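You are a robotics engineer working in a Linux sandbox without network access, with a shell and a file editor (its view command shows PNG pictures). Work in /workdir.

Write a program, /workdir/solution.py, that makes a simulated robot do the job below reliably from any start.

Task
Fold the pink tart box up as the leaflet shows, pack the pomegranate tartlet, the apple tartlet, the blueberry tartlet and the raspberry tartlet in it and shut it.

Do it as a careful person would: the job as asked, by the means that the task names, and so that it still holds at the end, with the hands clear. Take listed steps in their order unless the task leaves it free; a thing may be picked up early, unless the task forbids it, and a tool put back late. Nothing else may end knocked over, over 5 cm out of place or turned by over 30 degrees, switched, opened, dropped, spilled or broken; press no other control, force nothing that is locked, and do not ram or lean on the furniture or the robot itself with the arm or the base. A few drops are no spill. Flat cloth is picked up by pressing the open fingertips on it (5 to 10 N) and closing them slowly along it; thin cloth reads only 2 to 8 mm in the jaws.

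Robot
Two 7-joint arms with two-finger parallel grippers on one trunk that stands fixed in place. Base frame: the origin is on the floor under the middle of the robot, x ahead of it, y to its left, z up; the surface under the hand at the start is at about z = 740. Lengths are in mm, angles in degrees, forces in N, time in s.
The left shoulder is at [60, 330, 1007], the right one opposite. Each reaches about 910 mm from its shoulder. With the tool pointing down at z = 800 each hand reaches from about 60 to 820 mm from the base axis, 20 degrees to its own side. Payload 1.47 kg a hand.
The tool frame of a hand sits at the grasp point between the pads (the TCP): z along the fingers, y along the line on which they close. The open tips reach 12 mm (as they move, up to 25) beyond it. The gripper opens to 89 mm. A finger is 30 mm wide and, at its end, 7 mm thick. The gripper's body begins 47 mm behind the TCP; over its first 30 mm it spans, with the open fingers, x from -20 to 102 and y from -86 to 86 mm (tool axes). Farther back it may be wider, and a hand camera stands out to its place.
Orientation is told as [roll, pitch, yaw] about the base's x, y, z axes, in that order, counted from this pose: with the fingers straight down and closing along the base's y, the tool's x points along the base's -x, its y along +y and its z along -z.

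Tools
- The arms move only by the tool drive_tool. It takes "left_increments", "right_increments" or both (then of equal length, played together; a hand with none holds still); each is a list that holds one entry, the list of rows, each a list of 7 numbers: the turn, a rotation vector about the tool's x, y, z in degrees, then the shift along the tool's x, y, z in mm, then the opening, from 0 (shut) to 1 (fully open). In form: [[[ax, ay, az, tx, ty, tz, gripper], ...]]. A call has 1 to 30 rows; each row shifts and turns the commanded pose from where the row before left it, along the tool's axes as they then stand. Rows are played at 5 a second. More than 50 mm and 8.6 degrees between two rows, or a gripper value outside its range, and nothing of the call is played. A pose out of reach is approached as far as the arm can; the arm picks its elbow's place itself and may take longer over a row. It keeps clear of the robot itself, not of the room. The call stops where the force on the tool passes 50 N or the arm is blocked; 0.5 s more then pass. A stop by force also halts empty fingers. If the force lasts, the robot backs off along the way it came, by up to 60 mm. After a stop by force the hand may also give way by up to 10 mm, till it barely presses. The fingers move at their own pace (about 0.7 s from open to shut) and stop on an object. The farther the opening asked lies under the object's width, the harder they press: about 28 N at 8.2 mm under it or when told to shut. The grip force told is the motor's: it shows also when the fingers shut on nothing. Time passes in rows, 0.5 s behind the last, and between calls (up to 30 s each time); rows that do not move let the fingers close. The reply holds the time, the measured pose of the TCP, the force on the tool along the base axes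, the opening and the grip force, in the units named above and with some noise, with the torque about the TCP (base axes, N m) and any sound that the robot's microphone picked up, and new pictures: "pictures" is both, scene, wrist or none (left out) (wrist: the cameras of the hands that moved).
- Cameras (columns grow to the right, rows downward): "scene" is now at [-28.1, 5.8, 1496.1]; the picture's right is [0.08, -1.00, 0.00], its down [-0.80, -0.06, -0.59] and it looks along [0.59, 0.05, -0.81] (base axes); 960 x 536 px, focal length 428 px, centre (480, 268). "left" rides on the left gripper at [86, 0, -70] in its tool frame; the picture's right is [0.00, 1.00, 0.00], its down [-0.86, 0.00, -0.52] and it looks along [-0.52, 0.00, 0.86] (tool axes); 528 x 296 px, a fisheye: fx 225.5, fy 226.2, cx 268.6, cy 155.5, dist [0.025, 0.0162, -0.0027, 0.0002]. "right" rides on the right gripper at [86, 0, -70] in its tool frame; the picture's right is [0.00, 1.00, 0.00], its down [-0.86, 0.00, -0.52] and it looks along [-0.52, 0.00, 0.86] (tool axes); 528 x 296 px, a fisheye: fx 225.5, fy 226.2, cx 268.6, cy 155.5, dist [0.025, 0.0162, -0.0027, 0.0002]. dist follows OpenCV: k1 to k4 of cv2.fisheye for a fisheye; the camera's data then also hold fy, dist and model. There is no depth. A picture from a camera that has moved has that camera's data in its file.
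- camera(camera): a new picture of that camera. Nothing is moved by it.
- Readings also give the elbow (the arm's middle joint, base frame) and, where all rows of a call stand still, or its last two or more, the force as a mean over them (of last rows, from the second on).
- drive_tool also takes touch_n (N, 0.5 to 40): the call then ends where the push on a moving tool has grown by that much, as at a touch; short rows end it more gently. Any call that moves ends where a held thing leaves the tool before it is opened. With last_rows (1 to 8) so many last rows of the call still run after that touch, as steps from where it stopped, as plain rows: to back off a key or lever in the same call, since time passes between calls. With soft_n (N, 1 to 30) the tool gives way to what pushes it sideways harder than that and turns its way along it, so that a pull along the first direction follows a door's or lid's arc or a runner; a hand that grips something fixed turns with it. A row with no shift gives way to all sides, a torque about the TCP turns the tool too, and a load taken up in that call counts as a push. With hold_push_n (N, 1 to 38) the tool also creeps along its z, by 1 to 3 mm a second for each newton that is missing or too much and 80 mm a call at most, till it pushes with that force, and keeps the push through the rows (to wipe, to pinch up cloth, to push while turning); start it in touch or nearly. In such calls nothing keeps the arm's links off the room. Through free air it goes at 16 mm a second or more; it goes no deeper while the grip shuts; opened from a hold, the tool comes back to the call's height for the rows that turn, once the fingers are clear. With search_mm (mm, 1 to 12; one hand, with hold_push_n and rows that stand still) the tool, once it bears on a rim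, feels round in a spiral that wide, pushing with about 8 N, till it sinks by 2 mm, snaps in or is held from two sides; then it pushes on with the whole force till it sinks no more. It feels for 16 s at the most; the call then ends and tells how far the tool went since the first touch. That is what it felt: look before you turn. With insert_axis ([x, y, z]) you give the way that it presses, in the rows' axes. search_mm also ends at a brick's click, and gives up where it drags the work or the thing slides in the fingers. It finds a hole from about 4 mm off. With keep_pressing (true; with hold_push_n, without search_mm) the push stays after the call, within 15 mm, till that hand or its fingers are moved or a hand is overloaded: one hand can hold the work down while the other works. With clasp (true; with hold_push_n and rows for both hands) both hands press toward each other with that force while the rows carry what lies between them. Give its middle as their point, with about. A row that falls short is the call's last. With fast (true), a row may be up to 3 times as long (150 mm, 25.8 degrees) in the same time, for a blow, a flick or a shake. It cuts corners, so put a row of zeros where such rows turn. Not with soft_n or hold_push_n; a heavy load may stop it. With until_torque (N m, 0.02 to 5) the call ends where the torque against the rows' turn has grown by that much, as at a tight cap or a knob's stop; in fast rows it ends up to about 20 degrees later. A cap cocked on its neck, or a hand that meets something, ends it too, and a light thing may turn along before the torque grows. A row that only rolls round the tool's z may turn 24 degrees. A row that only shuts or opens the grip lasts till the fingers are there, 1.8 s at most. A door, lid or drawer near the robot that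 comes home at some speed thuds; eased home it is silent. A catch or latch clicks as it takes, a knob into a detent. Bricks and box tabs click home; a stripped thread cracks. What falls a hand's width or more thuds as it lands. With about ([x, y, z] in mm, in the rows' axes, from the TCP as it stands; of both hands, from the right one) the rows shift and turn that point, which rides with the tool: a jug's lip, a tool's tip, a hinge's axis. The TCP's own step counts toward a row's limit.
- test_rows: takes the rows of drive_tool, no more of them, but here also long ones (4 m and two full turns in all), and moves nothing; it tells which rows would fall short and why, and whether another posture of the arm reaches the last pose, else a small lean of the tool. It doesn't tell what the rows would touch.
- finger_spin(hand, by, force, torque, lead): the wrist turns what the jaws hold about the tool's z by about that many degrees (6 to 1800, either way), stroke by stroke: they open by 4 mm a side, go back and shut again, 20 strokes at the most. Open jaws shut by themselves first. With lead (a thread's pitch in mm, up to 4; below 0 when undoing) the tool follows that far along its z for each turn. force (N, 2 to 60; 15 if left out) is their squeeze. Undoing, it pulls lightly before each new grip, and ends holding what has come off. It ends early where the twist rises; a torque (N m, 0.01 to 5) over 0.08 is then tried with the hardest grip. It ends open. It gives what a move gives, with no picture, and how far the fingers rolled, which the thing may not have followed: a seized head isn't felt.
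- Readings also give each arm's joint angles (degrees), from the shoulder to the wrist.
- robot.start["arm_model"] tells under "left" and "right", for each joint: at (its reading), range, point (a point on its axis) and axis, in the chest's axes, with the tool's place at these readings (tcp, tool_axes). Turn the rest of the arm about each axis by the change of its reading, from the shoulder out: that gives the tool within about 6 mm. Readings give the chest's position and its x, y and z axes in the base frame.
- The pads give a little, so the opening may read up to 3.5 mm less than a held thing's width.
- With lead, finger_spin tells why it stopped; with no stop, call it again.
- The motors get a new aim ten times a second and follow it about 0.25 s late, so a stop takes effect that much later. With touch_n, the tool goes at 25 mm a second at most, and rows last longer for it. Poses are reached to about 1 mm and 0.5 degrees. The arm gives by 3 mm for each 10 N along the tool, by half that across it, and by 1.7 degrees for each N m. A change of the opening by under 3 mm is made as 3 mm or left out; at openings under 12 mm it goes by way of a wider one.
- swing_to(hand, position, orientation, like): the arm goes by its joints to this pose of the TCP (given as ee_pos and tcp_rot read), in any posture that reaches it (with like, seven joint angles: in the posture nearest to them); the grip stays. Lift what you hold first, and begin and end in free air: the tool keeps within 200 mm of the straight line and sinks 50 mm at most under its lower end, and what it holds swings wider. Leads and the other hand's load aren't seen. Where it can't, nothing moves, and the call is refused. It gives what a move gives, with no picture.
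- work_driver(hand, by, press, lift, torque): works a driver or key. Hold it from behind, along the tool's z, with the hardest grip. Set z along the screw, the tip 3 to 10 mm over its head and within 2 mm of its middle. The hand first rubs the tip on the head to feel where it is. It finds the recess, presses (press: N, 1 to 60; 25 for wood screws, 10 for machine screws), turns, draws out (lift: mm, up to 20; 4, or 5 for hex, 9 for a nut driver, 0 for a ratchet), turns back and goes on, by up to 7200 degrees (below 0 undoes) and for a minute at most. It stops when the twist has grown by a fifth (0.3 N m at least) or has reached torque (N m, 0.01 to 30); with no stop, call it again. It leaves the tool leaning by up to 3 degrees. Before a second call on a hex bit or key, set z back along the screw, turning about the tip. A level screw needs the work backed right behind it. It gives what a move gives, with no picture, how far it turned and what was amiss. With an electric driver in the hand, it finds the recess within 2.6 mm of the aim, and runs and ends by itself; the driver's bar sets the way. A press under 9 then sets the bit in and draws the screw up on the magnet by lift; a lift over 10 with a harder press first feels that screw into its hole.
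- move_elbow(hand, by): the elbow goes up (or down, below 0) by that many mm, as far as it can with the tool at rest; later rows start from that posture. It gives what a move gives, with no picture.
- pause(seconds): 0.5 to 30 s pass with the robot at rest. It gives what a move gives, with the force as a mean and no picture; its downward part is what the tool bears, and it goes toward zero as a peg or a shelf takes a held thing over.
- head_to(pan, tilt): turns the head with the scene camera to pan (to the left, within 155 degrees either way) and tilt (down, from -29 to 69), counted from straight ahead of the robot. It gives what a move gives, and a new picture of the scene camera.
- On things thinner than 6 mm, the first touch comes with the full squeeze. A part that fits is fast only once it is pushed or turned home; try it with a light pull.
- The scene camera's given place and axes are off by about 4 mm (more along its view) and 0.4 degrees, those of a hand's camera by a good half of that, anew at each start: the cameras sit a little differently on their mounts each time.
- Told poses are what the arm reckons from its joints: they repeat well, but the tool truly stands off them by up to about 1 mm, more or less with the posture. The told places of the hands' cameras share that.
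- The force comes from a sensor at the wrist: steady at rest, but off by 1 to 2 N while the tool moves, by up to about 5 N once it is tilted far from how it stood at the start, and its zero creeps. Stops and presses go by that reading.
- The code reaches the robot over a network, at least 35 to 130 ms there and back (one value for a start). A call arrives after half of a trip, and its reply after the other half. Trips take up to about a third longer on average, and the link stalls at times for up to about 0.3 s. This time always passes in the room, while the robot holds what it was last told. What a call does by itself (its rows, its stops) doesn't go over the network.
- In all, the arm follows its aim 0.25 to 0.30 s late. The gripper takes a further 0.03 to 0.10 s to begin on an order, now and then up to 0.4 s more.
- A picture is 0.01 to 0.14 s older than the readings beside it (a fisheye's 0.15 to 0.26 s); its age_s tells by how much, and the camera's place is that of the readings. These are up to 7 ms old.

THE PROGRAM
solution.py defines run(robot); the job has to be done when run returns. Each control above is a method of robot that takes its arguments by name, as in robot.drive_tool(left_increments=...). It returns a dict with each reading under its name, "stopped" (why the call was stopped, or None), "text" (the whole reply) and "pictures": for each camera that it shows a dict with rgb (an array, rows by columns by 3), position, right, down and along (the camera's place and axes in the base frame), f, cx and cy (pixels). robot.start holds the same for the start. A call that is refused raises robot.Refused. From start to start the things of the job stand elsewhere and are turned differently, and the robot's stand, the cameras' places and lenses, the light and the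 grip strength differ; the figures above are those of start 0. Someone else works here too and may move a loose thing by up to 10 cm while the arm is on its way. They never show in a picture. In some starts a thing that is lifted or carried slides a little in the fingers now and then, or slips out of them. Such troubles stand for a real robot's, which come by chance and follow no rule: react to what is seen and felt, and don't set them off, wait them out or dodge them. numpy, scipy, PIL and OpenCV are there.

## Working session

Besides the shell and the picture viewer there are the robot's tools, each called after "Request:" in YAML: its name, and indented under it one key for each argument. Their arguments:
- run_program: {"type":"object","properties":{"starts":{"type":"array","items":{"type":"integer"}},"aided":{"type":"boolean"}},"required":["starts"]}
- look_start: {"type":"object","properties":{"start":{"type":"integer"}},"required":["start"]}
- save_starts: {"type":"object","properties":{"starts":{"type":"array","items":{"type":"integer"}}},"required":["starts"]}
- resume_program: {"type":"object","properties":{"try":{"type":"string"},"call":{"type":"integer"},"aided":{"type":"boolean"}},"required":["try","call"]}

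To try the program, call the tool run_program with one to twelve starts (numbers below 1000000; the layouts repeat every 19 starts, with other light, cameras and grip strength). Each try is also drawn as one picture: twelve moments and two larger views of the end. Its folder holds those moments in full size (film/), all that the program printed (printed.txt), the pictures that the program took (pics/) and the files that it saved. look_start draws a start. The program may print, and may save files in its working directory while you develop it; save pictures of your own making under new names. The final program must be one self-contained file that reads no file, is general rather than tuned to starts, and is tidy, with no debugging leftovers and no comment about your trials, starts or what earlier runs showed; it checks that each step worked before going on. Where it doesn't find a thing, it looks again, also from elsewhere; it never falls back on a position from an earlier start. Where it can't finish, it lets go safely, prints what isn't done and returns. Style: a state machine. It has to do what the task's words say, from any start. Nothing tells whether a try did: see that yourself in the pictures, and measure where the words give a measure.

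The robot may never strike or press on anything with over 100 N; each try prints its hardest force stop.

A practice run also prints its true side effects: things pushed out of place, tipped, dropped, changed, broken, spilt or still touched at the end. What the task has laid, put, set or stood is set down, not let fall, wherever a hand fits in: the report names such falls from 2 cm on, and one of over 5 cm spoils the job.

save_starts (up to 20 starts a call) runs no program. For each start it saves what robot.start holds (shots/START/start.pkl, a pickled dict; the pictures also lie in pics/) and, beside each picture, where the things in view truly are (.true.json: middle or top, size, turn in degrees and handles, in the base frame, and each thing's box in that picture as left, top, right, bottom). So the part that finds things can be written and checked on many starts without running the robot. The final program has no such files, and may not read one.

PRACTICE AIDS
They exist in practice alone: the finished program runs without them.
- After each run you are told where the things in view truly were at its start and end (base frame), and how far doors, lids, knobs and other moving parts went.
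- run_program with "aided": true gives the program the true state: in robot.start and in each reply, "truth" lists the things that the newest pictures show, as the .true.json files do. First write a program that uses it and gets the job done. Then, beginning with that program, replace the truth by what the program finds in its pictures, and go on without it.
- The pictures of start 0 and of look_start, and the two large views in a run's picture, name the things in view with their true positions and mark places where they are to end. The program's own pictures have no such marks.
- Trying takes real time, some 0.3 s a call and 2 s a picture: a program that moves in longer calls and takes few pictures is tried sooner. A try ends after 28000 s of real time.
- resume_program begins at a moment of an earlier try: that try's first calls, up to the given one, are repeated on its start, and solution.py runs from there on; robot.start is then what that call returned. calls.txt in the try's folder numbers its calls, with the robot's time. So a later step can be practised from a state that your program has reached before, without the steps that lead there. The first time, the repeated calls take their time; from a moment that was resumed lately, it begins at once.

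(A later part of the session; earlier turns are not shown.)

```bash
cd /workdir && cat src/b_vision.py
```

```text
# ---------------------------------------------------------------- the box as the leaflet draws it

Panel = namedtuple('Panel', 'parent hinge outward outline')  # all as they lie in the flat blank


def named(side, part):
    return ('near ' if side == NEAR else 'far ') + part


def box_panels():
    def across(parent, *half):
        outline = [*half, *[(-x, y) for x, y in reversed(half)]]
        return Panel(parent, vec(0, half[0][1], 1.5), np.sign(half[0][1]) * Y, outline)

    panels = {
        'front': across(None, (87, -91.6), (87, -142.5)),
        'top': across('front', (86, -142.5), (86, -149.2)),
        'inner': across('top', (83.5, -149.2), (80.5, -197.3), (65, -197.3), (60, -200.3), (34, -200.3), (29, -197.3)),
        'back': across(None, (87, 91.6), (87, 142.7)),
        'lid': across('back', (82, 142.7), (82, 315.7)),
        'flap': across('lid', (78, 315.7), (65, 358)),
    }
    ear = ((89, 88.3), (136, 88.3), (136, 127), (125, 146.6), (89, 146.6))
    wing = ((82, 148), (96, 153), (109, 166), (125.3, 194), (125.3, 292.5), (82, 308.5))
    for s in (NEAR, FAR):
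        side = named(s, 'side')
        panels[side] = Panel(None, vec(s * 86.6, 0, 1.5), s * X,
                             [(s * 86.6, -88.3), (s * 137.6, -88.3), (s * 137.6, 88.3), (s * 86.6, 88.3)])
        panels[named(s, 'wing')] = Panel('lid', vec(s * 82, 0, 1.5), s * X, [(s * x, y) for x, y in wing])
        for end, part in ((-1, 'front ear'), (1, 'back ear')):
            panels[named(s, part)] = Panel(side, vec(0, end * 88.3, 1.5), end * Y, [(s * x, end * y) for x, y in ear])
    return panels


def rim_points(outline):
    """An outline with points added along its long edges, which a fisheye bends."""
    corners = np.array([(x, y, 1.5) for x, y in outline])
    return np.vstack([np.linspace(a, b, int(np.linalg.norm(b - a) / 32) + 1, endpoint=False)
                      for a, b in zip(corners, np.roll(corners, -1, axis=0))])


PANELS = box_panels()
RIMS = {name: rim_points(panel.outline) for name, panel in PANELS.items()}
BASE_RIM = rim_points(((-86.6, -91.6), (86.6, -91.6), (86.6, 91.6), (-86.6, 91.6)))


def box_plates(folds):
    """The name, mid-plane corners and normal of every panel, in the box frame, lowest panel first."""
    placed = {None: (np.eye(3), np.zeros(3))}
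    plates = [('base', BASE_RIM, Z)]
    for name, (parent, hinge, outward, _) in PANELS.items():
        axes, shift = placed[parent]
        fold = turn(vec(outward[1], -outward[0], 0), folds[name])
        axes, shift = placed[name] = axes @ fold, shift + axes @ (hinge - fold @ hinge)
        plates.append((name, RIMS[name] @ axes.T + shift, axes[:, 2]))
    return sorted(plates, key=lambda plate: plate[1][:, 2].mean())


# ---------------------------------------------------------------- pictures

def project(picture, points):
    """The column and the row at which points appear."""
    offsets = points - picture['position']
    x, y, z = (offsets @ vec(*picture[axis]) for axis in ('right', 'down', 'along'))
    radius = np.hypot(x, y) + 1e-9
    angle = np.minimum(np.arctan2(radius, z), 1.5)
    spread = angle * np.polyval([*picture['dist'][::-1], 1], angle ** 2) if 'dist' in picture else np.tan(angle)
    return np.stack([picture['cx'] + picture['f'] * spread * x / radius,
                     picture['cy'] + picture.get('fy', picture['f']) * spread * y / radius], axis=-1)


def hand_balls(hand):
    """A gripper and its wrist as a string of balls: centre and radius."""
    fingers = [((0, s * hand.opening / 2, z), r) for s in (-1, 1) for z, r in ((12, 20), (-8, 23), (-28, 28))]
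    body = [((0, 0, z), 54) for z in range(-70, -330, -30)] + [(CAMERA, 35)]
    return [(hand.position + hand.axes @ offset, radius) for offset, radius in fingers + body]


def unhidden(picture, things=()):
    """The pixels that the lens lights and that neither a gripper nor a tartlet at one of things covers."""
    rows, columns = np.indices(picture['rgb'].shape[:2])
    lit = 1.13 * picture['f'] if 'dist' in picture else np.inf
    seen = np.uint8(np.hypot(columns - picture['cx'], rows - picture['cy']) < lit)
    ring = np.array([(*cos_sin(angle), 0) for angle in range(0, 360, 30)])
    balls = [ball for hand in picture['hands'] for ball in hand_balls(hand)]
    for centre, radius in balls + [(place + 18 * Z, 31) for place in things]:
        ray = centre - picture['position']
        if ray @ picture['along'] > radius:
            rim = centre + radius * ring @ np.linalg.svd(ray[None])[2][[1, 2, 0]]
            cv2.fillConvexPoly(seen, np.int32(np.round(project(picture, rim))), 0)
    return seen


def balanced(picture):
    """The picture with its colour cast taken out, judged from the grey things in it."""
    rgb = np.float32(picture['rgb']) + 2
    plain = rgb[(rgb.sum(axis=2) > 100) & (rgb.max(axis=2) < 1.3 * rgb.min(axis=2))]
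    return dict(picture, rgb=rgb / np.median(plain / plain[:, 1:2], axis=0) if len(plain) else rgb)


def pinkness(picture):
    """The share of each pixel that a face of the card covers, whatever the light."""
    red, green, blue = cv2.split(balanced(picture)['rgb'])
    tint, light = red + 0.8 * blue - 1.8 * green, red + green + blue
    hue = cv2.blur(tint / (light + 25), (3, 3))
    card = (hue > 0.07) & (red > 1.2 * green) & (red < 2.6 * green)
    level = np.median(hue[card]) if card.any() else 1.0
    core = cv2.erode(np.float32(card & (hue > 0.65 * level)), np.ones((3, 3)))
    weight = cv2.GaussianBlur(core, (0, 0), 1.5) + 1e-3
    nearby = (cv2.GaussianBlur(core * tint, (0, 0), 1.5) + 1e-3 * 255) / weight
    return np.clip(np.where(core > 0, 1.3 * tint / light / level, 1.1 * tint / nearby - 0.05), 0, 1)


def draw_box(picture, box, folds):
    """The pinkness that is expected of the box. The cut edges of standing panels are not pink."""
    rows, columns = picture['rgb'].shape[:2]
    canvas, eye = np.zeros((2 * rows, 2 * columns), np.uint8), box.local(picture['position'])
    plates = box_plates(folds)
    halves = [normal * 1.5 * np.sign((eye - rim[0]) @ normal) for _, rim, normal in plates]
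    points = np.vstack([rim + s * half for (_, rim, _), half in zip(plates, halves) for s in (1, -1)])
    pixels, first = np.int32(32 * project(picture, box.point(points)) + 8), 0
    for name, rim, normal in plates:
        face, rear = pixels[first:first + 2 * len(rim)].reshape(2, -1, 2)
        first += 2 * len(rim)
        if abs(normal[2]) < 0.95:
            shade = 255 * (name in ('front', 'top', 'back', 'lid'))
            for strip in np.stack([face, rear, np.roll(rear, 1, axis=0), np.roll(face, 1, axis=0)], axis=1):
                cv2.fillConvexPoly(canvas, strip, shade, cv2.LINE_8, 4)
        cv2.fillPoly(canvas, [face], 255, cv2.LINE_8, 4)
    return np.float32(cv2.resize(canvas, (columns, rows), interpolation=cv2.INTER_AREA)) / 255


class TopView:
    """A picture resampled onto a level plane: rows run along the frame's X, columns along its Y."""

    def __init__(self, picture, frame, low, high, pitch, height=0.0):
        self.frame, self.low, self.pitch, self.height = frame, vec(*low), pitch, height
        x, y = np.meshgrid(np.arange(low[0], high[0], pitch), np.arange(low[1], high[1], pitch), indexing='ij')
        self.pixels = np.float32(project(picture, frame.point(np.dstack([x, y, np.full_like(x, height)]))))
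        self.seen = self.resample(unhidden(picture)) > 0.99
        self.rgb = self.resample(balanced(picture)['rgb']) + 4

    def resample(self, image):
        return cv2.remap(np.float32(image), self.pixels, None, cv2.INTER_LINEAR)

    def place(self, row, column):
        return self.frame.point((*(self.low + self.pitch * vec(row, column)), self.height))


# ---------------------------------------------------------------- finding things

Fit = namedtuple('Fit', 'box folds mismatch')


def search_box(picture, guess, folds, reach, turns):
    """The likeliest place of the box within reach of the guess, to a few millimetres."""
    view = TopView(picture, guess, (-240 - reach, -280 - reach), (240 + reach, 440 + reach), 4)
    pink = np.float32(view.seen * (view.resample(pinkness(picture)) - 0.4))
    margin, best = int(reach / 4), (-np.inf,)
    for yaw in guess.yaw + np.arange(-turns, turns + 1, 2.5):
        shape = view.resample(draw_box(picture, Frame(*guess.origin[:2], yaw), folds))[margin:-margin, margin:-margin]
        _, score, _, (column, row) = cv2.minMaxLoc(cv2.matchTemplate(pink, shape, cv2.TM_CCORR))
        best = max(best, (score / (shape.sum() + 1), row, column, yaw))
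    _, row, column, yaw = best
    return Frame(*guess.point((4 * (row - margin), 4 * (column - margin), 0))[:2], yaw)


class Match:
    """Compares drawings of the box with a picture, in the part of it round a first drawing."""

    def __init__(self, picture, box, folds):
        self.seen = unhidden(picture, picture.get('tartlets', ()))
        self.pink = pinkness(picture) * self.seen
        self.near = cv2.dilate(draw_box(picture, box, folds), np.ones((61, 61))) * self.seen > 0

    def residual(self, drawing, blur):
        return cv2.GaussianBlur(drawing * self.seen - self.pink, (0, 0), blur)[self.near] / 2.5

    def mismatch(self, drawing):
        """The area that does not match, as a share of the drawing; 1 if too little of it is in sight."""
        area = drawing[self.near].sum()
        return np.square(drawing - self.pink)[self.near].sum() / area if area > 2500 else 1.0


def descend(residual, values, blur, probes):
    """Gauss-Newton steps, with the slopes taken over the probes' lengths."""
    probes, current = probes * blur, residual(values, blur)
    for _ in range(5):
        slopes = np.array([residual(values + half, blur) - residual(values - half, blur) for half in np.diag(probes) / 2])
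        step = -probes * np.linalg.solve(slopes @ slopes.T, slopes @ current)
        trials = [(residual(values + size * step, blur), size) for size in (0, 0.5, 1, 2, 4)]
        current, size = min(trials, key=lambda trial: trial[0] @ trial[0])
        values = values + size * step
        if np.abs(size * step / probes).max() < 0.1:
            break
    return values


def fit_box(picture, guess, folds, expected=None):
    """Moves the box till its drawing matches the picture. The folds in expected are sought between
    their last and their expected angle and somewhat beyond; the others only give a little."""
    expected, names = expected or {}, list(folds)
    match = Match(picture, guess, {**folds, **expected})
    start = vec(*guess.origin[:2], guess.yaw, *{**folds, **expected}.values())
    doubt = vec(15, 15, 5, *[15 + abs(expected[name] - folds[name]) / 4 if name in expected else 2 for name in names])

    def drawing(values):
        return draw_box(picture, Frame(*values[:3]), dict(zip(names, values[3:])))

    def residual(values, blur):
        return np.r_[match.residual(drawing(values), blur), (values - start) / doubt]

    values, probes = start, vec(1.5, 1.5, 0.6, *[3] * len(names))
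    for blur in (3.0, 1.5, 0.8):
        for name in expected:
            low, high = sorted((folds[name], expected[name]))
            chosen = np.arange(len(values)) == 3 + names.index(name)
            angles = np.arange(max(low - 45, -60 if 'ear' in name else -15), high + 35, 3)
            trials = [values] + [np.where(chosen, angle, values) for angle in angles]
            values = min(trials, key=lambda trial: np.square(residual(trial, 1.5)).sum())
        values = descend(residual, values, blur, probes)
    fitted = {name: values[3 + names.index(name)] for name in expected}
    return Fit(Frame(*values[:3]), {**folds, **fitted}, match.mismatch(drawing(values)))


def find_box(picture, last, folds, expected):
    """Fits the box where it was last. While it matches poorly, tries where a search suggests, and both
    again from the folds as they were."""
    fits = []
    for before, after in ((folds, expected), ({**folds, **expected}, {name: folds[name] for name in expected})):
        for search in (False, True):
            guess = search_box(picture, last, {**before, **after}, 140, 35) if search else last
            fits.append(fit_box(picture, guess, before, after))
            if fits[-1].mismatch < 0.035:
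                return fits[-1]
    return min(fits, key=lambda fit: fit.mismatch)


def remounted(picture, error):
    """The picture with its camera shifted by error[:3] and turned by error[3:], in its own axes."""
    axes = np.array([picture[axis] for axis in ('right', 'down', 'along')], float).T
    right, down, along = (axes @ Rotation.from_rotvec(error[3:], degrees=True).as_matrix()).T
    return dict(picture, position=picture['position'] + axes @ error[:3], right=right, down=down, along=along)


def mount_error(pictures, box):
    """How a hand's camera sits off its told place, from pictures of the flat blank with the hand turned."""
    flat = dict.fromkeys(PANELS, 0.0)
    matches = [Match(picture, box, flat) for picture in pictures]

    def drawings(values):
        return [draw_box(remounted(picture, values[:6]), Frame(*values[6:]), flat) for picture in pictures]

    def residual(values, blur):
        parts = [match.residual(drawing, blur) for match, drawing in zip(matches, drawings(values))]
        return np.concatenate(parts + [values[:3] / 2.5, values[3:6] / 0.25])

    values = np.r_[np.zeros(6), box.origin[:2], box.yaw]
    for blur in (4.0, 2.0, 1.0):
        values = descend(residual, values, blur, vec(1.5, 1.5, 3, 0.3, 0.3, 0.5, 1.5, 1.5, 0.5))
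    if np.linalg.norm(values[:3]) > 12 or max(map(Match.mismatch, matches, drawings(values))) > 0.05:
        raise Mishap('the blank did not lie still between two pictures')
    return values[:6]


def find_table(picture, corner, reach):
    """The table's near right corner, as that of a bright quadrant, within reach of a guess."""
    view = TopView(picture, Frame(*corner), (-reach, -reach), (reach + 260, reach + 400), 2)
    level = np.log(cv2.blur(view.rgb.sum(axis=2), (3, 3)))
    unsure = cv2.dilate(np.uint8((view.resample(pinkness(picture)) > 0.5) | ~view.seen), np.ones((7, 7), np.uint8)) > 0
    rise = [np.where(unsure, 0.05, np.clip(np.roll(level, -1, axis) - np.roll(level, 1, axis), -0.8, 0.8))
            for axis in (0, 1)]
    score = cv2.blur(rise[0], (200, 1), anchor=(0, 0)) + cv2.blur(rise[1], (1, 125), anchor=(0, 0))
    column, row = cv2.minMaxLoc(score[2:reach, 2:reach])[3]
    return view.place(row + 2, column + 2)[:2]


def find_board(picture, box):
    """The middle of the long wooden board behind the blank."""
    view = TopView(picture, Frame(*box.origin[:2]), (0, -520), (520, 520), 4, height=8)
    red, green, blue = cv2.split(np.log(view.rgb))
    wood = np.clip((red + green) / 2 - blue, 0, 0.5) * view.seen
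    _, score, _, (column, row) = cv2.minMaxLoc(cv2.blur(wood, (91, 17)) - cv2.blur(wood, (109, 35)))
    return view.place(row, column) if score > 0.06 else None


# Logs of red over green and of green over blue: in the middle, in the band of fruit, on the rim.
TARTLETS = {'pomegranate': (0.76, -0.05, 0.62, 0.05, 0.32, 0.41), 'apple': (0.42, 0.21, 0.37, 0.25, 0.27, 0.45),
            'blueberry': (0.03, -0.06, 0.01, -0.15, 0.23, 0.43), 'raspberry': (0.55, 0.27, 0.76, 0.17, 0.27, 0.47)}


def find_tartlets(picture, centre, reach, taken=()):
    """The middle of the foot of each tartlet within reach of centre: a disc of fruit in a yellow rim.
    Whatever stands at one of the taken places is left out."""
    size, level = 24, 28
    view = TopView(picture, Frame(*centre[:2]), (-reach - 40,) * 2, (reach + 40,) * 2, 1.5, height=level)
    red, green, blue = cv2.split(np.log(view.rgb))
    warm, yellow = red - green, green - blue
    across, along = np.mgrid[-size:size + 1, -size:size + 1] * view.pitch
    radius, direction = np.hypot(across, along), np.arctan2(across, along)
    disc, middle, band, rim, ground = ((low <= radius) & (radius < high)
                                       for low, high in ((0, 17.5), (0, 8), (8, 16), (20, 25), (30, 36)))

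    def mean(image, part):
        return cv2.filter2D(image, -1, np.float32(part / part.sum()))

    fruit = np.clip(warm - yellow, -0.3, 0.6)
    arcs = [mean(yellow, rim & (np.cos(direction - a) > 0.7)) for a in np.arange(8) * np.pi / 4]
    whole = (np.sort(arcs, axis=0)[1] > 0.2) & (mean(np.float32(view.seen), rim) > 0.99)
    score = ((mean(fruit, disc) - mean(fruit, rim)) * whole)[size:-size, size:-size].copy()
    candidates = []
    while score.max() > 0.11:
        column, row = cv2.minMaxLoc(score)[3]
        cv2.circle(score, (column, row), 28, 0, -1)
        patch = np.s_[row:row + 2 * size + 1, column:column + 2 * size + 1]
        colours = vec(*[image[patch][part].mean() for part in (middle, band, rim) for image in (warm, yellow)])
        doubt, name = min((np.linalg.norm(colours - usual) / np.linalg.norm(vec(*usual) - usual[4:] * 3), name)
                          for name, usual in TARTLETS.items())
        floor = 8 if yellow[patch][ground].mean() > 0.14 else 0  # on the wooden board or not
        ray = view.place(row + size, column + size) - picture['position']
        top = picture['position'] + ray * (1 + (floor + 21 - level) / ray[2])
        if doubt < 0.85 and all(np.linalg.norm((top - place)[:2]) > 25 for place in taken):
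            candidates.append((doubt, name, vec(top[0], top[1], TABLE + floor)))
    return {name: place for _, name, place in sorted(candidates, key=lambda candidate: -candidate[0])}
```

```bash
cd /workdir && cat src/a_base.py && cat dev/tds.py dev/vh.py
```

```text
"""Fold the pink tart box, pack the four tartlets and shut it.

The job is a state machine (see Job). Before each step the box is measured, by fitting a drawing
of it to a picture, and the next step is chosen from what is still unfolded.

Box frame: origin under the middle of the base, X away from the robot, Y toward the lid, Z up.
Lengths are in mm, angles in degrees, forces in N.
"""
import contextlib
import re
from collections import Counter, namedtuple

import cv2
import numpy as np
from scipy.spatial.transform import Rotation

TABLE = 740.0
LEFT, RIGHT = 'left', 'right'
NEAR, FAR = -1, 1
SHOULDER = {LEFT: (60, 330, 1007), RIGHT: (60, -330, 1007)}
OPEN = 88.9
CAMERA = (86, 0, -70)  # in the tool frame
X, Y, Z = np.eye(3)


class Mishap(Exception):
    """A move or a step did not go as planned."""


# ---------------------------------------------------------------- geometry

Aim = namedtuple('Aim', 'position axes opening')
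DOWN = np.diag([-1.0, 1.0, -1.0])


def vec(*values):
    return np.array(values, float)


def cos_sin(angle):
    return np.cos(np.radians(angle)), np.sin(np.radians(angle))


def turn(axis, angle):
    """Matrix of a turn about 'x', 'y', 'z' or a unit vector."""
    axis = np.eye(3)['xyz'.index(axis)] if isinstance(axis, str) else axis
    return cv2.Rodrigues(axis * np.radians(angle))[0]


def tool(lean=0.0, tip_out=0.0, heading=0.0):
    """Tool axes with the fingers down and the camera toward +X, the fingers then swung toward
    +Y by lean and toward +X by tip_out, and all of it turned about Z by heading."""
    return turn('z', heading) @ turn('y', -tip_out) @ turn('x', lean) @ np.diag([1.0, -1.0, -1.0])


def tip_length(opening):
    """How far the fingertips reach beyond the TCP."""
    return np.sqrt(55 ** 2 - (opening / 2 - 9) ** 2) - 30.04


def wrist(aim):
    return aim.position - 247 * aim.axes[:, 2]


class Frame:
    """A frame that stands on the table."""

    def __init__(self, x, y, yaw=0.0):
        self.origin, self.axes, self.yaw = vec(x, y, TABLE), turn('z', yaw), yaw

    def point(self, local):
        return self.origin + np.asarray(local, float) @ self.axes.T

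    def local(self, point):
        return (np.asarray(point, float) - self.origin) @ self.axes

    def aim(self, place, axes, opening=0.0, offset=(0, 0, 0)):
        """Puts the point at offset (tool axes, from the middle of the fingertips) at place."""
        axes = self.axes @ axes
        return Aim(self.point(place) - axes @ (vec(*offset) + vec(0, 0, tip_length(opening))), axes, opening)

    def against(self, axes, hinge, flat, folded, angle, radius):
        """Shut fingers on the outside of a panel that has turned by angle from flat toward folded."""
        c, s = cos_sin(angle)
        along, outward = c * flat + s * folded, s * flat - c * folded
        corner = np.clip(outward @ axes / 0.3, -1, 1) * vec(15, 6.5, 0)
        return self.aim(vec(*hinge) + radius * along + 1.5 * outward + axes @ corner, axes)

    def pitched(self, angle):
        """This frame tipped up about the foot of the front wall."""
        frame, foot = Frame(0, 0, self.yaw), vec(0, -93, 0)
        frame.axes = self.axes @ turn('x', angle)
        frame.origin = self.point(foot) - frame.axes @ foot
        return frame


# ---------------------------------------------------------------- arms

class Arms:
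    """Moves of both hands through absolute aims, on top of the robot's incremental rows."""

    def __init__(self, robot):
        self.robot, self.reading = robot, dict(robot.start)
        self.aim = {hand: self.measured(hand) for hand in (LEFT, RIGHT)}
        self.clicks = 0
        self.gripping = None  # the hand that is meant to have something in its jaws

    def call(self, control, **arguments):
        try:
            reply = getattr(self.robot, control)(**arguments)
        except self.robot.Refused as refusal:
            raise Mishap(f'{control} was refused: {refusal}') from refusal
        self.reading.update(reply)
        self.clicks += sum(line.count('click') for line in reply['text'].splitlines() if line.startswith('heard'))
        return reply

    def measured(self, hand):
        axes = Rotation.from_euler('xyz', self.reading[hand + '_tcp_rot'], degrees=True).as_matrix() @ DOWN
        return Aim(vec(*self.reading[hand + '_ee_pos']), axes, float(np.clip(self.opening(hand), 0, OPEN)))

    def opening(self, hand):
        return self.reading[hand + '_opening']

    def squeeze(self, hand):
        return self.reading[hand + '_finger_force']

    def tip(self, hand):
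        position, axes, opening = self.measured(hand)
        return position + axes[:, 2] * tip_length(opening)

    def sync(self, hand):
        self.aim[hand] = self.measured(hand)._replace(opening=self.aim[hand].opening)

    def subdivide(self, hand, way, step):
        aims = [self.aim[hand]]
        for goal in way:
            start = aims[-1]
            shift = goal.position - start.position
            twist = Rotation.from_matrix(start.axes.T @ goal.axes).as_rotvec()
            count = int(max(np.linalg.norm(shift) / step, np.degrees(np.linalg.norm(twist)) / 8.3)) + 1
            aims += [Aim(start.position + shift * k, start.axes @ Rotation.from_rotvec(twist * k).as_matrix(),
                         goal.opening) for k in np.arange(1, count + 1) / count]
        return aims[1:]

    def rows(self, hand, aims):
        rows = []
        for start, goal in zip([self.aim[hand]] + aims, aims):
            twist = np.degrees(Rotation.from_matrix(start.axes.T @ goal.axes).as_rotvec())
            rows.append([*twist.tolist(), *((goal.position - start.position) @ start.axes).tolist(),
                         float(goal.opening / OPEN)])
        return rows

    def move_together(self, ways, step=40.0, **options):
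        """Plays a way for each hand. Tells whether it ended at a touch that was asked for."""
        paths = {hand: self.subdivide(hand, way, step) for hand, way in ways.items()}
        length = max(map(len, paths.values()))
        paths = {hand: path + path[-1:] * (length - len(path)) for hand, path in paths.items()}
        for first in range(0, length, 30):
            rows = {hand + '_increments': [self.rows(hand, path[first:first + 30])] for hand, path in paths.items()}
            reply = self.call('drive_tool', **rows, **options)
            trouble = reply['stopped'] or next((s for s in reply['text'].splitlines() if 'out of reach' in s), '')
            for hand, path in paths.items():
                self.aim[hand] = path[first:first + 30][-1]
                if trouble or 'hold_push_n' in options:
                    self.sync(hand)
            if 'as was asked' in trouble:
                return True
            if 'left the tool' in trouble and f'{self.gripping} hand' not in trouble:
                # Card that gives way between the jaws is reported as lost; the way goes on from there.
                row = re.search(r'row (\d+)', trouble)
                done = min(first + (int(row[1]) if row else 30), length) - 1
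                return self.move_together({hand: path[done:] for hand, path in paths.items()}, step, **options)
            if trouble:
                for hand in paths:
                    self.aim[hand] = self.measured(hand) if hand != self.gripping else self.aim[hand]
                raise Mishap(trouble)
        return False

    def move(self, hand, way, **options):
        return self.move_together({hand: way}, **options)

    def swing(self, hand, aim, like):
        orientation = Rotation.from_matrix(aim.axes @ DOWN).as_euler('xyz', degrees=True)
        reply = self.call('swing_to', hand=hand, position=aim.position.tolist(), orientation=orientation.tolist(),
                          like=[float(angle) for angle in like])
        self.sync(hand)
        if reply['stopped']:
            raise Mishap(reply['stopped'])

    def raise_elbow(self, hand):
        """Leaning the tool to and fro lets the elbow sink, and with it the wrist toward the table."""
        reach = wrist(self.aim[hand]) - SHOULDER[hand]
        elbow, up = (v - reach * (v @ reach) / (reach @ reach)
                     for v in (vec(*self.reading[hand + '_elbow']) - SHOULDER[hand], Z))
        room = np.linalg.norm(elbow) * np.linalg.norm(up) - elbow[2]
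        if room > 25:
            with contextlib.suppress(Mishap):
                self.call('move_elbow', hand=hand, by=float(room))
            self.sync(hand)

    def press(self, hand, aim, force):
        """Bears down from just above aim and keeps doing so while the other hand works."""
        self.move(hand, [aim._replace(position=aim.position + vec(0, 0, 3))])
        # The arm yields away from its shoulder under load; pressing a little toward it cancels that.
        home = (SHOULDER[hand] - aim.position) * vec(1, 1, 0)
        way = (0.3 * home / np.linalg.norm(home) - vec(0, 0, 1)) @ aim.axes
        self.move(hand, [self.aim[hand]] * 8, hold_push_n=force, keep_pressing=True,
                  insert_axis=(way / np.linalg.norm(way)).tolist())

    def lift(self, hand, height):
        """Straight up. After a press the robot's own aim lies deeper than the tool, hence the sync."""
        above = self.aim[hand]._replace(position=self.aim[hand].position + vec(0, 0, height))
        self.move(hand, [above, above])
        self.sync(hand)

    def set_opening(self, hand, opening, rows=3):
        self.move(hand, [self.aim[hand]._replace(opening=opening)] * rows)

    def wait(self, seconds):
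        self.call('pause', seconds=float(seconds))

    def picture(self, camera, control='camera', **arguments):
        """A new picture, with the places of the hands that may show in it."""
        picture = self.call(control, **(arguments or {'camera': camera}))['pictures'][camera]
        return dict(picture, position=vec(*picture['position']), hands=[*map(self.measured, (LEFT, RIGHT))])

"""dataset of tartlet looks -> /tmp/tds.pkl"""
exec(open('/workdir/dev/vh.py').read())
D=[]
for d in sorted(glob.glob('/workdir/runs/03[0-9]_*')+glob.glob('/workdir/runs/0[4-9][0-9]_*')):
    run=d.split('/')[-1]
    try: K=looks(run,'tartlets')
    except FileNotFoundError: continue
    for k in K[:26]:
        if k['truth']: D.append(k)
pickle.dump(D,open('/tmp/tds.pkl','wb')); print(len(D))
"""offline harness for looks.pkl"""
import pickle, glob, sys, time
exec(open('/workdir/src/a_base.py').read()); exec(open('/workdir/src/b_vision.py').read())
np.set_printoptions(precision=1, suppress=True, linewidth=220)
def abbr(n): return ''.join(w[0] for w in n.split()).upper() if ' ' in n else n
def unpack(p): return dict(p, rgb=cv2.imdecode(p['rgb'], cv2.IMREAD_COLOR), hands=[Aim(*h) for h in p['hands']])
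def looks(run, kind='box'):
    out = []
    for d in sorted(glob.glob(f'/workdir/runs/{run}*')):
        with open(d + '/looks.pkl', 'rb') as f:
            while True:
                try: k = pickle.load(f)
                except EOFError: break
                k['run'] = d.split('/')[-1]
                if k['kind'] == kind: out.append(k)
    return out
def get(run, call): return next(k for k in looks(run) if k['call'] == call)
def overlay(pic, box, folds, scale=2, colour=(0, 255, 0)):
    im = cv2.resize(np.ascontiguousarray(pic['rgb']), None, fx=scale, fy=scale, interpolation=cv2.INTER_CUBIC)
    for plate in box_plates(folds):
        u, v = project(pic, box.point(plate[1])).T
        cv2.polylines(im, [np.int32(16 * ((np.c_[u, v] + .5) * scale - .5))], True, colour, 1, cv2.LINE_AA, 4)
    return im
def truth(k):
    b = k['box']; return Frame(*b['centre'][:2], b['yaw']), {**k['before'][1], **k['expected'], **k['folds']}
def sheet(ims, cols, name='/workdir/v/a.png'):
    h = max(i.shape[0] for i in ims); w = max(i.shape[1] for i in ims)
    S = np.zeros((h * -(-len(ims) // cols), w * cols, 3), np.uint8)
    for n, i in enumerate(ims):
        if i.ndim == 2: i = np.dstack([i] * 3)
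        S[n // cols * h:n // cols * h + i.shape[0], n % cols * w:n % cols * w + i.shape[1]] = i
    cv2.imwrite(name, S[..., ::-1])
import re
def hand_of(p): return (LEFT, RIGHT)[int(np.argmin([np.linalg.norm(h.position - p['position']) for h in p['hands']]))]
def unmount(p, e):
    A = np.array([p[a] for a in ('right', 'down', 'along')], float).T @ Rotation.from_rotvec(e[3:], degrees=True).as_matrix().T
    return dict(p, position=p['position'] - A @ e[:3], right=A[:, 0], down=A[:, 1], along=A[:, 2])
def recalibrated(run, kind='box', verbose=True):
    """looks of one run, with the mount estimated anew by the present code"""
    old = [np.array(eval(m)) for m in re.findall(r'mount (\[.*\])', open(f'/workdir/runs/{run}/log.txt').read())]
    M, out = {}, []
    for k, o in zip(looks(run, 'mount')[-2:], old[-2:]):
        P = [unpack(p) for p in k['pictures']]; n = mount_error(P, Frame(*k['before'])); M[hand_of(P[0])] = o, n
        if verbose: print(run, hand_of(P[0]), 'old', o.tolist(), 'new', np.round(n, 2).tolist())
    for k in looks(run, kind)[2 if kind == 'box' else 0:]:
        p = unpack(k['picture']); o, n = M[hand_of(p)]; k['p'] = dict(remounted(unmount(p, o), n), tartlets=k.get('things', ())); out.append(k)
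    return out
def evaluate(run, sel=slice(None), quiet=False):
    E = []
    for k in recalibrated(run)[sel]:
        if not k['box']: continue
        ex = {n: v for n, v in k['expected'].items() if not ('back ear' in n and hand_of(k['p']) == RIGHT)}
        if len(ex) > 8: ex = {}
        f = find_box(k['p'], Frame(*k['before'][0]), {**k['before'][1], **{n: v for n, v in k['expected'].items() if n not in ex}}, ex)
        e = np.r_[f.box.origin[:2] - k['box']['centre'][:2], f.box.yaw - k['box']['yaw']]; E.append(e)
        s = ' '.join(f"{abbr(n)}={f.folds[n]:.0f}" + (f"/{k['folds'][n]:.0f}" if n in k['folds'] else '') for n in ex)
        bad = np.abs(e).max() > 2.5 or any(abs(f.folds[n] - k['folds'][n]) > 4 for n in ex if n in k['folds']) or f.mismatch > 0.06
        if bad or not quiet: print(k['call'], hand_of(k['p'])[0], e, f'{f.mismatch:.3f}', s)
    E = np.array(E); print(run, 'mean', E.mean(0), 'sd', E.std(0), 'max', np.abs(E).max(0))
```

```bash
cd /workdir && sed -n 1,350p src/c_job.py
```

```text
# ---------------------------------------------------------------- poses on the box

END = {LEFT: 1, RIGHT: -1}  # the end of the box, along Y, at which a hand works
OTHER = {LEFT: RIGHT, RIGHT: LEFT}
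FRONT_WALL = -88.3  # Y of the middle of the doubled front wall
AJAR = 28  # the opening of jaws that pass over that wall


def leaning(hand, side=FAR):
    """Each wrist leans away from the other hand, and the right one off its shoulder when it works near it."""
    return tool(-15 * END[hand], tip_out=-11 if (hand, side) == (RIGHT, NEAR) else 0)


def bearing(hand, place):
    """The heading from a hand's shoulder to a place."""
    away = place - SHOULDER[hand]
    return np.clip(np.degrees(np.arctan2(away[1], away[0])), -45, 45)


def fork(box, side, angle, y, opening):
    """Level jaws, from beyond the table's edge, round the front ear of a side that stands at angle."""
    c, s = cos_sin(angle)
    axes = turn('y', -side * angle) @ tool(90, heading=-8 if side == NEAR else 0)
    return box.aim((side * (86.6 + 30 * c), y, 1.5 + 30 * s), axes, opening)


def on_side(box, side, angle, radius=38):
    return box.against(leaning(RIGHT, side), (side * 86.6, -55, 1.5), side * X, Z, angle, radius)


def on_ear(box, hand, side, angle):
    return box.against(leaning(hand, side), (side * 87, END[hand] * 88.3, 12), END[hand] * Y, -side * X, angle, 40)


def on_inner_wall(box, front, top):
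    """Behind the inner wall, with the front wall at front and its two upper creases at top in all."""
    (c, s), (c_top, s_top) = cos_sin(front), cos_sin(front + top / 2)
    hinge = (0, -91.6 - 50.9 * c - 6.7 * c_top, 1.5 + 50.9 * s + 6.7 * s_top)
    return box.against(tool(np.interp(front + top, (70, 190), (45, 0))), hinge, -Y, Z, front + top, 36)


def across_front(box, angle):
    """One finger on the upright front wall, the other on the inner wall, which is angle from flat."""
    c, s = cos_sin(angle - 180)
    y, z = -85 + 36 * c + 1.5 * s, 52.4 - 36 * s + 1.5 * c
    lean = np.interp(angle, (150, 180, 210, 270), (40, 25, 3, 0))
    opening = (y + 93.1) / cos_sin(lean)[0]
    return box.aim((0, y + 3, z), tool(lean), opening, (0, -opening / 2, 0))


def pinching(box, lean, width, opening):
    """The outer pad on the top of the upright front wall, the inner one width from it."""
    return box.aim((0, -93.1, 52), tool(lean), width, (0, width / 2, -30))._replace(opening=opening)


def under_lid(box, angle, radius):
    """Behind the lid, which turns together with the back wall."""
    return box.against(tool(-np.interp(angle, (0, 45, 90), (35, 45, 30))), (0, 91.6, 1.5), Y, Z, angle, radius)


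def on_lid(box, axes, back, angle, radius):
    """On the outside of the lid, with the back wall at back and the lid at angle from flat."""
    c, s = cos_sin(back)
    return box.against(axes, (0, 91.6 + 51.1 * c, 1.5 + 51.1 * s), Y, Z, angle, radius)


def claw(box, gap, opening=OPEN):
    """One finger on the lid, which is gap degrees from shut, the other behind the back wall."""
    c, s = cos_sin(gap)
    y, z = 91.6 - 79 * c + 1.5 * s, 52.6 + 79 * s + 1.5 * c
    return box.aim((0, y, z), tool(-np.degrees(np.arccos((94.5 - y) / OPEN))), opening, (0, opening / 2, 0))


def on_hanging_flap(box, gap, angle):
    c, s = cos_sin(gap)
    return box.against(tool(38), (0, 91.6 - 173 * c, 52.6 + 173 * s), Y, Z, 180 - gap + angle, 23)


# ---------------------------------------------------------------- the job

class Job:
    """Each state does one step, looks at the result and returns the state that comes next."""

    PARKED = {RIGHT: ((470, -450, 260), (-16, -10, 0, 120, 0, 70, -16)),
              LEFT: ((470, 400, 260), (-10, -10, 0, 120, 0, 70, -10))}
    FORK_POSTURE = (-57, 39, -6, 114, 42, 113, -75)
    SLOTS = ((-35, 35), (-35, -35), (35, -35), (35, 35))
    ENTRY = ((160, 67), (130, 86), (70, 86))  # X and height of a carried tartlet on its way in, at Y = 35
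    MOST_TRIES = {'survey': 4, 'place_blank': 10, 'pack': 22}

    def __init__(self, robot):
        self.arms = Arms(robot)
        self.box = self.corner = self.board = None
        self.mount = {}
        self.folds = dict.fromkeys(PANELS, 0.0)
        self.tartlets, self.packed = {}, {}  # by name: where last seen; in which slot
        self.holder = None  # the hand that keeps the box in place
        self.check = None  # the look that belongs to the step under way
        self.tries = Counter()

    def run(self):
        state = self.survey
        while state:
            self.tries[state.__name__] += 1
            if self.tries[state.__name__] > self.MOST_TRIES.get(state.__name__, 8):
                return self.give_up(state)
            try:
                state = state()
            except Mishap as mishap:
                print(f'{state.__name__}: {mishap}')
                if not self.recover():
                    return self.give_up(state)
        print('The box is folded, packed and shut.')

    # ------------------------------------------------------------ states

    def survey(self):
        for hand, (place, posture) in self.PARKED.items():
            self.arms.swing(hand, Frame(0, 0).aim(place, tool(), OPEN), posture)
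        pan = (0, 20, -20, 0)[self.tries['survey'] - 1]
        picture = self.arms.picture('scene', 'head_to', pan=pan, tilt=52)
        box, _, mismatch = fit_box(picture, search_box(picture, Frame(450, 0), self.folds, 350, 50), self.folds)
        self.board = find_board(picture, box)
        if mismatch > 0.12 or self.board is None:
            return self.survey
        self.box, self.corner = box, find_table(picture, box.origin[:2] - (160, 270), 200)
        return self.calibrate

    def calibrate(self):
        """The flat blank serves as a target to find how each hand's camera sits."""
        hand = next((hand for hand in (RIGHT, LEFT) if hand not in self.mount), None)
        if not hand:
            return self.find_row
        self.park(OTHER[hand])
        pictures = [self.view_from(hand, self.box.point((0, 60, height)), heading)
                    for heading, height in ((-45, 330), (45, 270), (0, 310))]
        self.measure(pictures[-1], {})
        self.mount[hand] = mount_error(pictures, self.box)
        self.corner = find_table(remounted(pictures[-1], self.mount[hand]), self.corner, 30)
        return self.calibrate

    def find_row(self):
        self.search_tartlets(TARTLETS)
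        return self.place_blank

    def place_blank(self):
        """The front wall and its ears have to overhang the table's right edge, to be lifted from below."""
        self.stand_by(RIGHT)
        self.look(LEFT, 50, height=310)
        return self.place_blank if self.drag_to_edge() else self.start_sides

    def start_sides(self):
        """Rolls each side up by its front ear, far enough for a finger to get behind it."""
        self.hold_base(LEFT, 25)
        low = [side for side in (NEAR, FAR) if self.folds[named(side, 'side')] < 32]
        if not low:
            return self.set_sides
        if self.drag_to_edge(slack=10):
            return self.place_blank
        arms, box = self.arms, self.box
        above = lambda side: box.aim((side * 100, -175, 85), tool(90), 18)
        arms.set_opening(RIGHT, 18)
        arms.swing(RIGHT, box.aim((-60, -200, 130), tool(90), 18), self.FORK_POSTURE)
        with self.checked(RIGHT, -170, {named(side, 'side'): 43 for side in low}):
            for side in low:
                start = self.folds[named(side, 'side')]
                arms.move(RIGHT, [above(side)] + [fork(box, side, start, -167, 18)] * 2)
                arms.move(RIGHT, [fork(box, side, start, -126, 18), fork(box, side, start, -126, 9)], step=15)
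                roll = [*np.linspace(start, 96, 13), *[96] * 8, *range(88, 55, -8)]
                arms.move(RIGHT, [fork(box, side, angle, -126, 9) for angle in roll]
                          + [fork(box, side, 56, -126, 18), fork(box, side, 56, -167, 18), above(side)])
            arms.move(RIGHT, [box.aim((60, -180, 120), tool(45))])
        return self.start_sides

    def set_sides(self):
        """Card springs back, so a side is bent far over and kept there for a while."""
        self.hold_base(LEFT, 25)
        side = self.first_below((FAR, NEAR), 'side', 85)
        if not side:
            return self.fold_front_ears
        box, again = self.box, self.again(named(side, 'side'))
        way = [box.aim((side * 147, -55, z), leaning(RIGHT, side)) for z in (75, 22)] + [on_side(box, side, 90, 30)]
        way += [on_side(box, side, angle) for angle in (105, 120, 135, 146, 156, 165 + 2 * again)]
        with self.checked(RIGHT, -170, {named(side, 'side'): 90, named(side, 'front ear'): -25}):
            self.arms.move(RIGHT, way, step=25)
            self.arms.wait(12 + 6 * again)
            self.arms.move(RIGHT, [on_side(box, side, angle) for angle in (140, 120, 100, 70)]
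                           + [box.aim((side * 125, -55, 75), leaning(RIGHT, side))])
        # The back ear is out of sight from here; the wall that it meets bends it as far as its twin.
        self.folds[named(side, 'back ear')] = self.folds[named(side, 'front ear')]
        return self.set_sides

    def fold_front_ears(self):
        self.hold_base(LEFT, 25)
        return self.fold_front_ears if self.fold_ear(RIGHT, 'front ear') else self.fold_back_ears

    def fold_back_ears(self):
        self.hold_base(RIGHT, -40)
        return self.fold_back_ears if self.fold_ear(LEFT, 'back ear') else self.square_sides

    def square_sides(self):
        """Folding the ears levers the sides outward; the front only rolls over ears that stand level."""
        self.hold_base(LEFT, 55)
        box, angle = self.box, 95 + 3 * self.again('squaring')
        with self.checked(RIGHT, -170, {named(side, 'side'): 90 for side in (NEAR, FAR)}):
            for side in (FAR, NEAR):
                outside = [box.aim((side * 135, -55, z), leaning(RIGHT, side)) for z in (80, 38)]
                self.arms.move(RIGHT, outside + [on_side(box, side, angle)] * 6 + outside[::-1], step=25)
        askew = self.first_below((NEAR, FAR), 'side', 84)
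        return self.square_sides if askew and self.tries['square_sides'] < 4 else self.bend_front

    def bend_front(self):
        """Lifts the front wall from below and bends the inner wall over it, to set the creases."""
        self.hold_base(LEFT, 55)
        if self.folds['front'] > 25 and self.folds['top'] + self.folds['inner'] > 45:
            return self.roll_front
        if self.drag_to_edge(slack=16):
            return self.bend_front
        box = self.box
        way = [box.aim((0, -235, z), tool(45)) for z in (75, -28)]
        way += [on_inner_wall(box, front, max(front, 0) / 4) for front in (-16, *range(0, 81, 10), 88, 88)]
        way += [on_inner_wall(box, 90, top) for top in (*range(40, 131, 15), *[140] * 10, 100, 70, 40)]
        with self.checked(RIGHT, -170, {'front': 48, 'top': 53, 'inner': 17}):
            self.arms.move(RIGHT, way + [box.aim((0, -100, 125), tool(30))])
        return self.bend_front

    def roll_front(self):
        """Squeezes the inner wall down over the ears. The jaws close aslant, so that the inner pad
        drags it upward and its tabs clear the base."""
        if self.folds['front'] > 80:
            return self.lock_front
        self.hold_base(LEFT, 55)
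        arms, box = self.arms, self.box
        self.check = (RIGHT, -170, {'front': 55, 'top': 57, 'inner': 40})
        outer_finger = lambda y, z: box.aim((0, y, z), tool(42), OPEN, (0, OPEN / 2, 0))
        way = [outer_finger(y, z) for y, z in ((-190, 115), (-180, 75), (-150, 30), (-130, 20), (-130, 20))]
        way += [outer_finger(-91.6 - 40 * c, 40 * s) for c, s in map(cos_sin, (45, 60, 75, 85, 93, 93))]
        arms.move(RIGHT, way)
        arms.move(RIGHT, [across_front(box, angle) for angle in np.repeat((150, 165, 180, 195, 210, 225, 235), 2)])
        for _ in range(3):
            for stage in ((-12, 34, 33), (-12, 28, 25), (-12, 22, 18), (-11, 17, 12), (-6, 13, 2), (0, 9.7, 2)):
                arms.move(RIGHT, [pinching(box, *stage)] * 2)
            if 8 < arms.opening(RIGHT) < 12:
                break
        else:
            raise Mishap('the front wall has not closed up')
        self.folds.update(front=90, top=90, inner=90, **{named(side, 'front ear'): 90 for side in (NEAR, FAR)})
        return self.lock_front

    def lock_front(self):
        """The pads drag the inner wall down till both tabs click into their slots; a press sends them home."""
        if self.folds['front'] < 80:
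            return self.roll_front
        arms, box = self.arms, self.box
        with self.checked(RIGHT, -150, {'front': 90, 'top': 90, 'inner': 90}):
            if not 8 < arms.opening(RIGHT) < 12:
                self.close_on_front()
            for force in (24, 29, 35):
                if arms.clicks < 2:
                    arms.move(RIGHT, [arms.aim[RIGHT]] * 8, hold_push_n=force)
            arms.set_opening(RIGHT, AJAR)
            arms.lift(RIGHT, 60)
            arms.move(RIGHT, [box.aim((0, FRONT_WALL, 80), tool(), opening) for opening in (AJAR, 0, 0, 0)])
            arms.press(RIGHT, box.aim((0, FRONT_WALL, 55), tool()), 24)
            arms.lift(RIGHT, 50)
        if self.folds['front'] < 80 or (arms.clicks < 2 and self.again('locking') < 3):
            return self.lock_front
        self.folds.update(front=90, top=90, inner=90)
        return self.raise_back

    def raise_back(self):
        self.swing_lid_up(reach=335, radius=243, angle=92)
        return self.lay_lid if self.folds['back'] > 20 else self.raise_back

    def lay_lid(self):
        """The flap and the wings can only be creased against the table, so the lid goes back onto it."""
        self.grip_front()
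        way = [self.box.against(tool(), (0, 91.6, 1.5), Y, -Z, -angle, 130) for angle in (*range(70, 0, -7), *[1] * 6)]
        with self.checked(LEFT, 200, {'back': 6, 'lid': 0}, height=310):
            self.arms.move(LEFT, [self.box.aim((0, 140, 260), tool())] + way + [self.box.aim((0, 215, 120), tool())])
        return self.fold_flap if self.lid_angle() < 20 else self.lay_lid

    def fold_flap(self):
        """The flap is left short of square: pressing on the front wall, it is what keeps the lid shut."""
        if self.folds['flap'] > 48:
            return self.fold_wings
        on_flap = lambda a: self.box.against(tool(-np.interp(a, (40, 120), (40, 15))), (0, 315.7, 1.5), Y, Z, a, 30)
        with self.checked(LEFT, 200, {'flap': 62, 'back': 6, 'lid': 0}, height=310):
            self.reach_under(0, 345 if self.folds['flap'] < 20 else 325, tool(-40))
            self.pin_lid(0)
            angles = (45, 58, 70, 85, 100, 115, *[125 + 6 * self.again('flap')] * 8, 100, 70, 45)
            self.arms.move(LEFT, [*map(on_flap, angles), self.box.aim((0, 360, 70), leaning(LEFT))])
            self.let_go()
        return self.fold_flap

    def fold_wings(self):
        side = self.first_below((FAR, NEAR), 'wing', 81)
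        if not side:
            return self.open_lid
        wing = named(side, 'wing')
        again = self.again(wing)
        pusher = lambda lean: tool(-lean, heading=lean / 4 - 28 if side == NEAR else 0)
        with self.checked(LEFT, 200, {wing: 90, 'back': 6, 'lid': 0}, height=310):
            if self.folds[wing] < 25:
                self.reach_under(side * 120, 285, pusher(45))
                entry = ((115, 285, 11, 45), (109, 285, 15, 45), (103, 284, 17, 45), (99, 282, 19, 45),
                         (99, 282, 19, 45), (103, 272, 22, 35), (103, 263, 26, 20))
            else:
                entry = ((143, 263, 75, 20), (143, 263, 17, 20), (103, 263, 22, 20))
            self.pin_lid(side * 12)
            way = [self.box.aim((side * x, y, z), pusher(lean)) for x, y, z, lean in entry]
            angles = (100, 115, 130, 145, 160, *[169 + again] * (15 + 15 * again), 140, 110, 80, 60)
            way += [self.box.against(pusher(20), (side * 82, 263, 1.5), side * X, Z, angle, 31) for angle in angles]
            self.arms.move(LEFT, way + [self.box.aim((side * 115, 263, 75), pusher(20))])
            self.let_go()
        return self.fold_wings

    def open_lid(self):
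        self.swing_lid_up(reach=303, radius=205, angle=103)
        return self.pack if self.lid_angle() > 25 else self.open_lid

    def pack(self):
        """A tartlet counts as packed once it has been seen standing in a free corner of the box."""
        self.let_go()
        name = next((name for name in TARTLETS if name not in self.packed), None)
        if not name:
            return self.shut_lid
        if name not in self.tartlets:
            self.search_tartlets([name])
        free = [slot for slot in self.SLOTS if slot not in self.packed.values()]
        place = self.box.local(self.tartlets[name])[:2]
        slot = min(free, key=lambda slot: np.linalg.norm(place - slot))
        if self.inside_box(self.tartlets[name]) and min(place * np.sign(slot)) > 25:
            self.packed[name] = slot
            return self.pack
        place = self.tartlets.pop(name)
        lean, hand, slot = self.plan_carry(place, free)
        if self.pick(name, place, hand, lean):
            self.set_into_box(hand, lean, slot)
            self.tartlets[name] = self.locate(hand, name, self.box.origin)
        return self.pack

    def shut_lid(self):
        """The left hand brings the lid over while the right one backs the box, then tucks the flap in."""
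        self.park(LEFT)
        self.look(RIGHT, -100, {name: self.folds[name] for name in ('back', 'lid')}, height=310)
        if self.lid_angle() < 22:
            return self.open_lid
```

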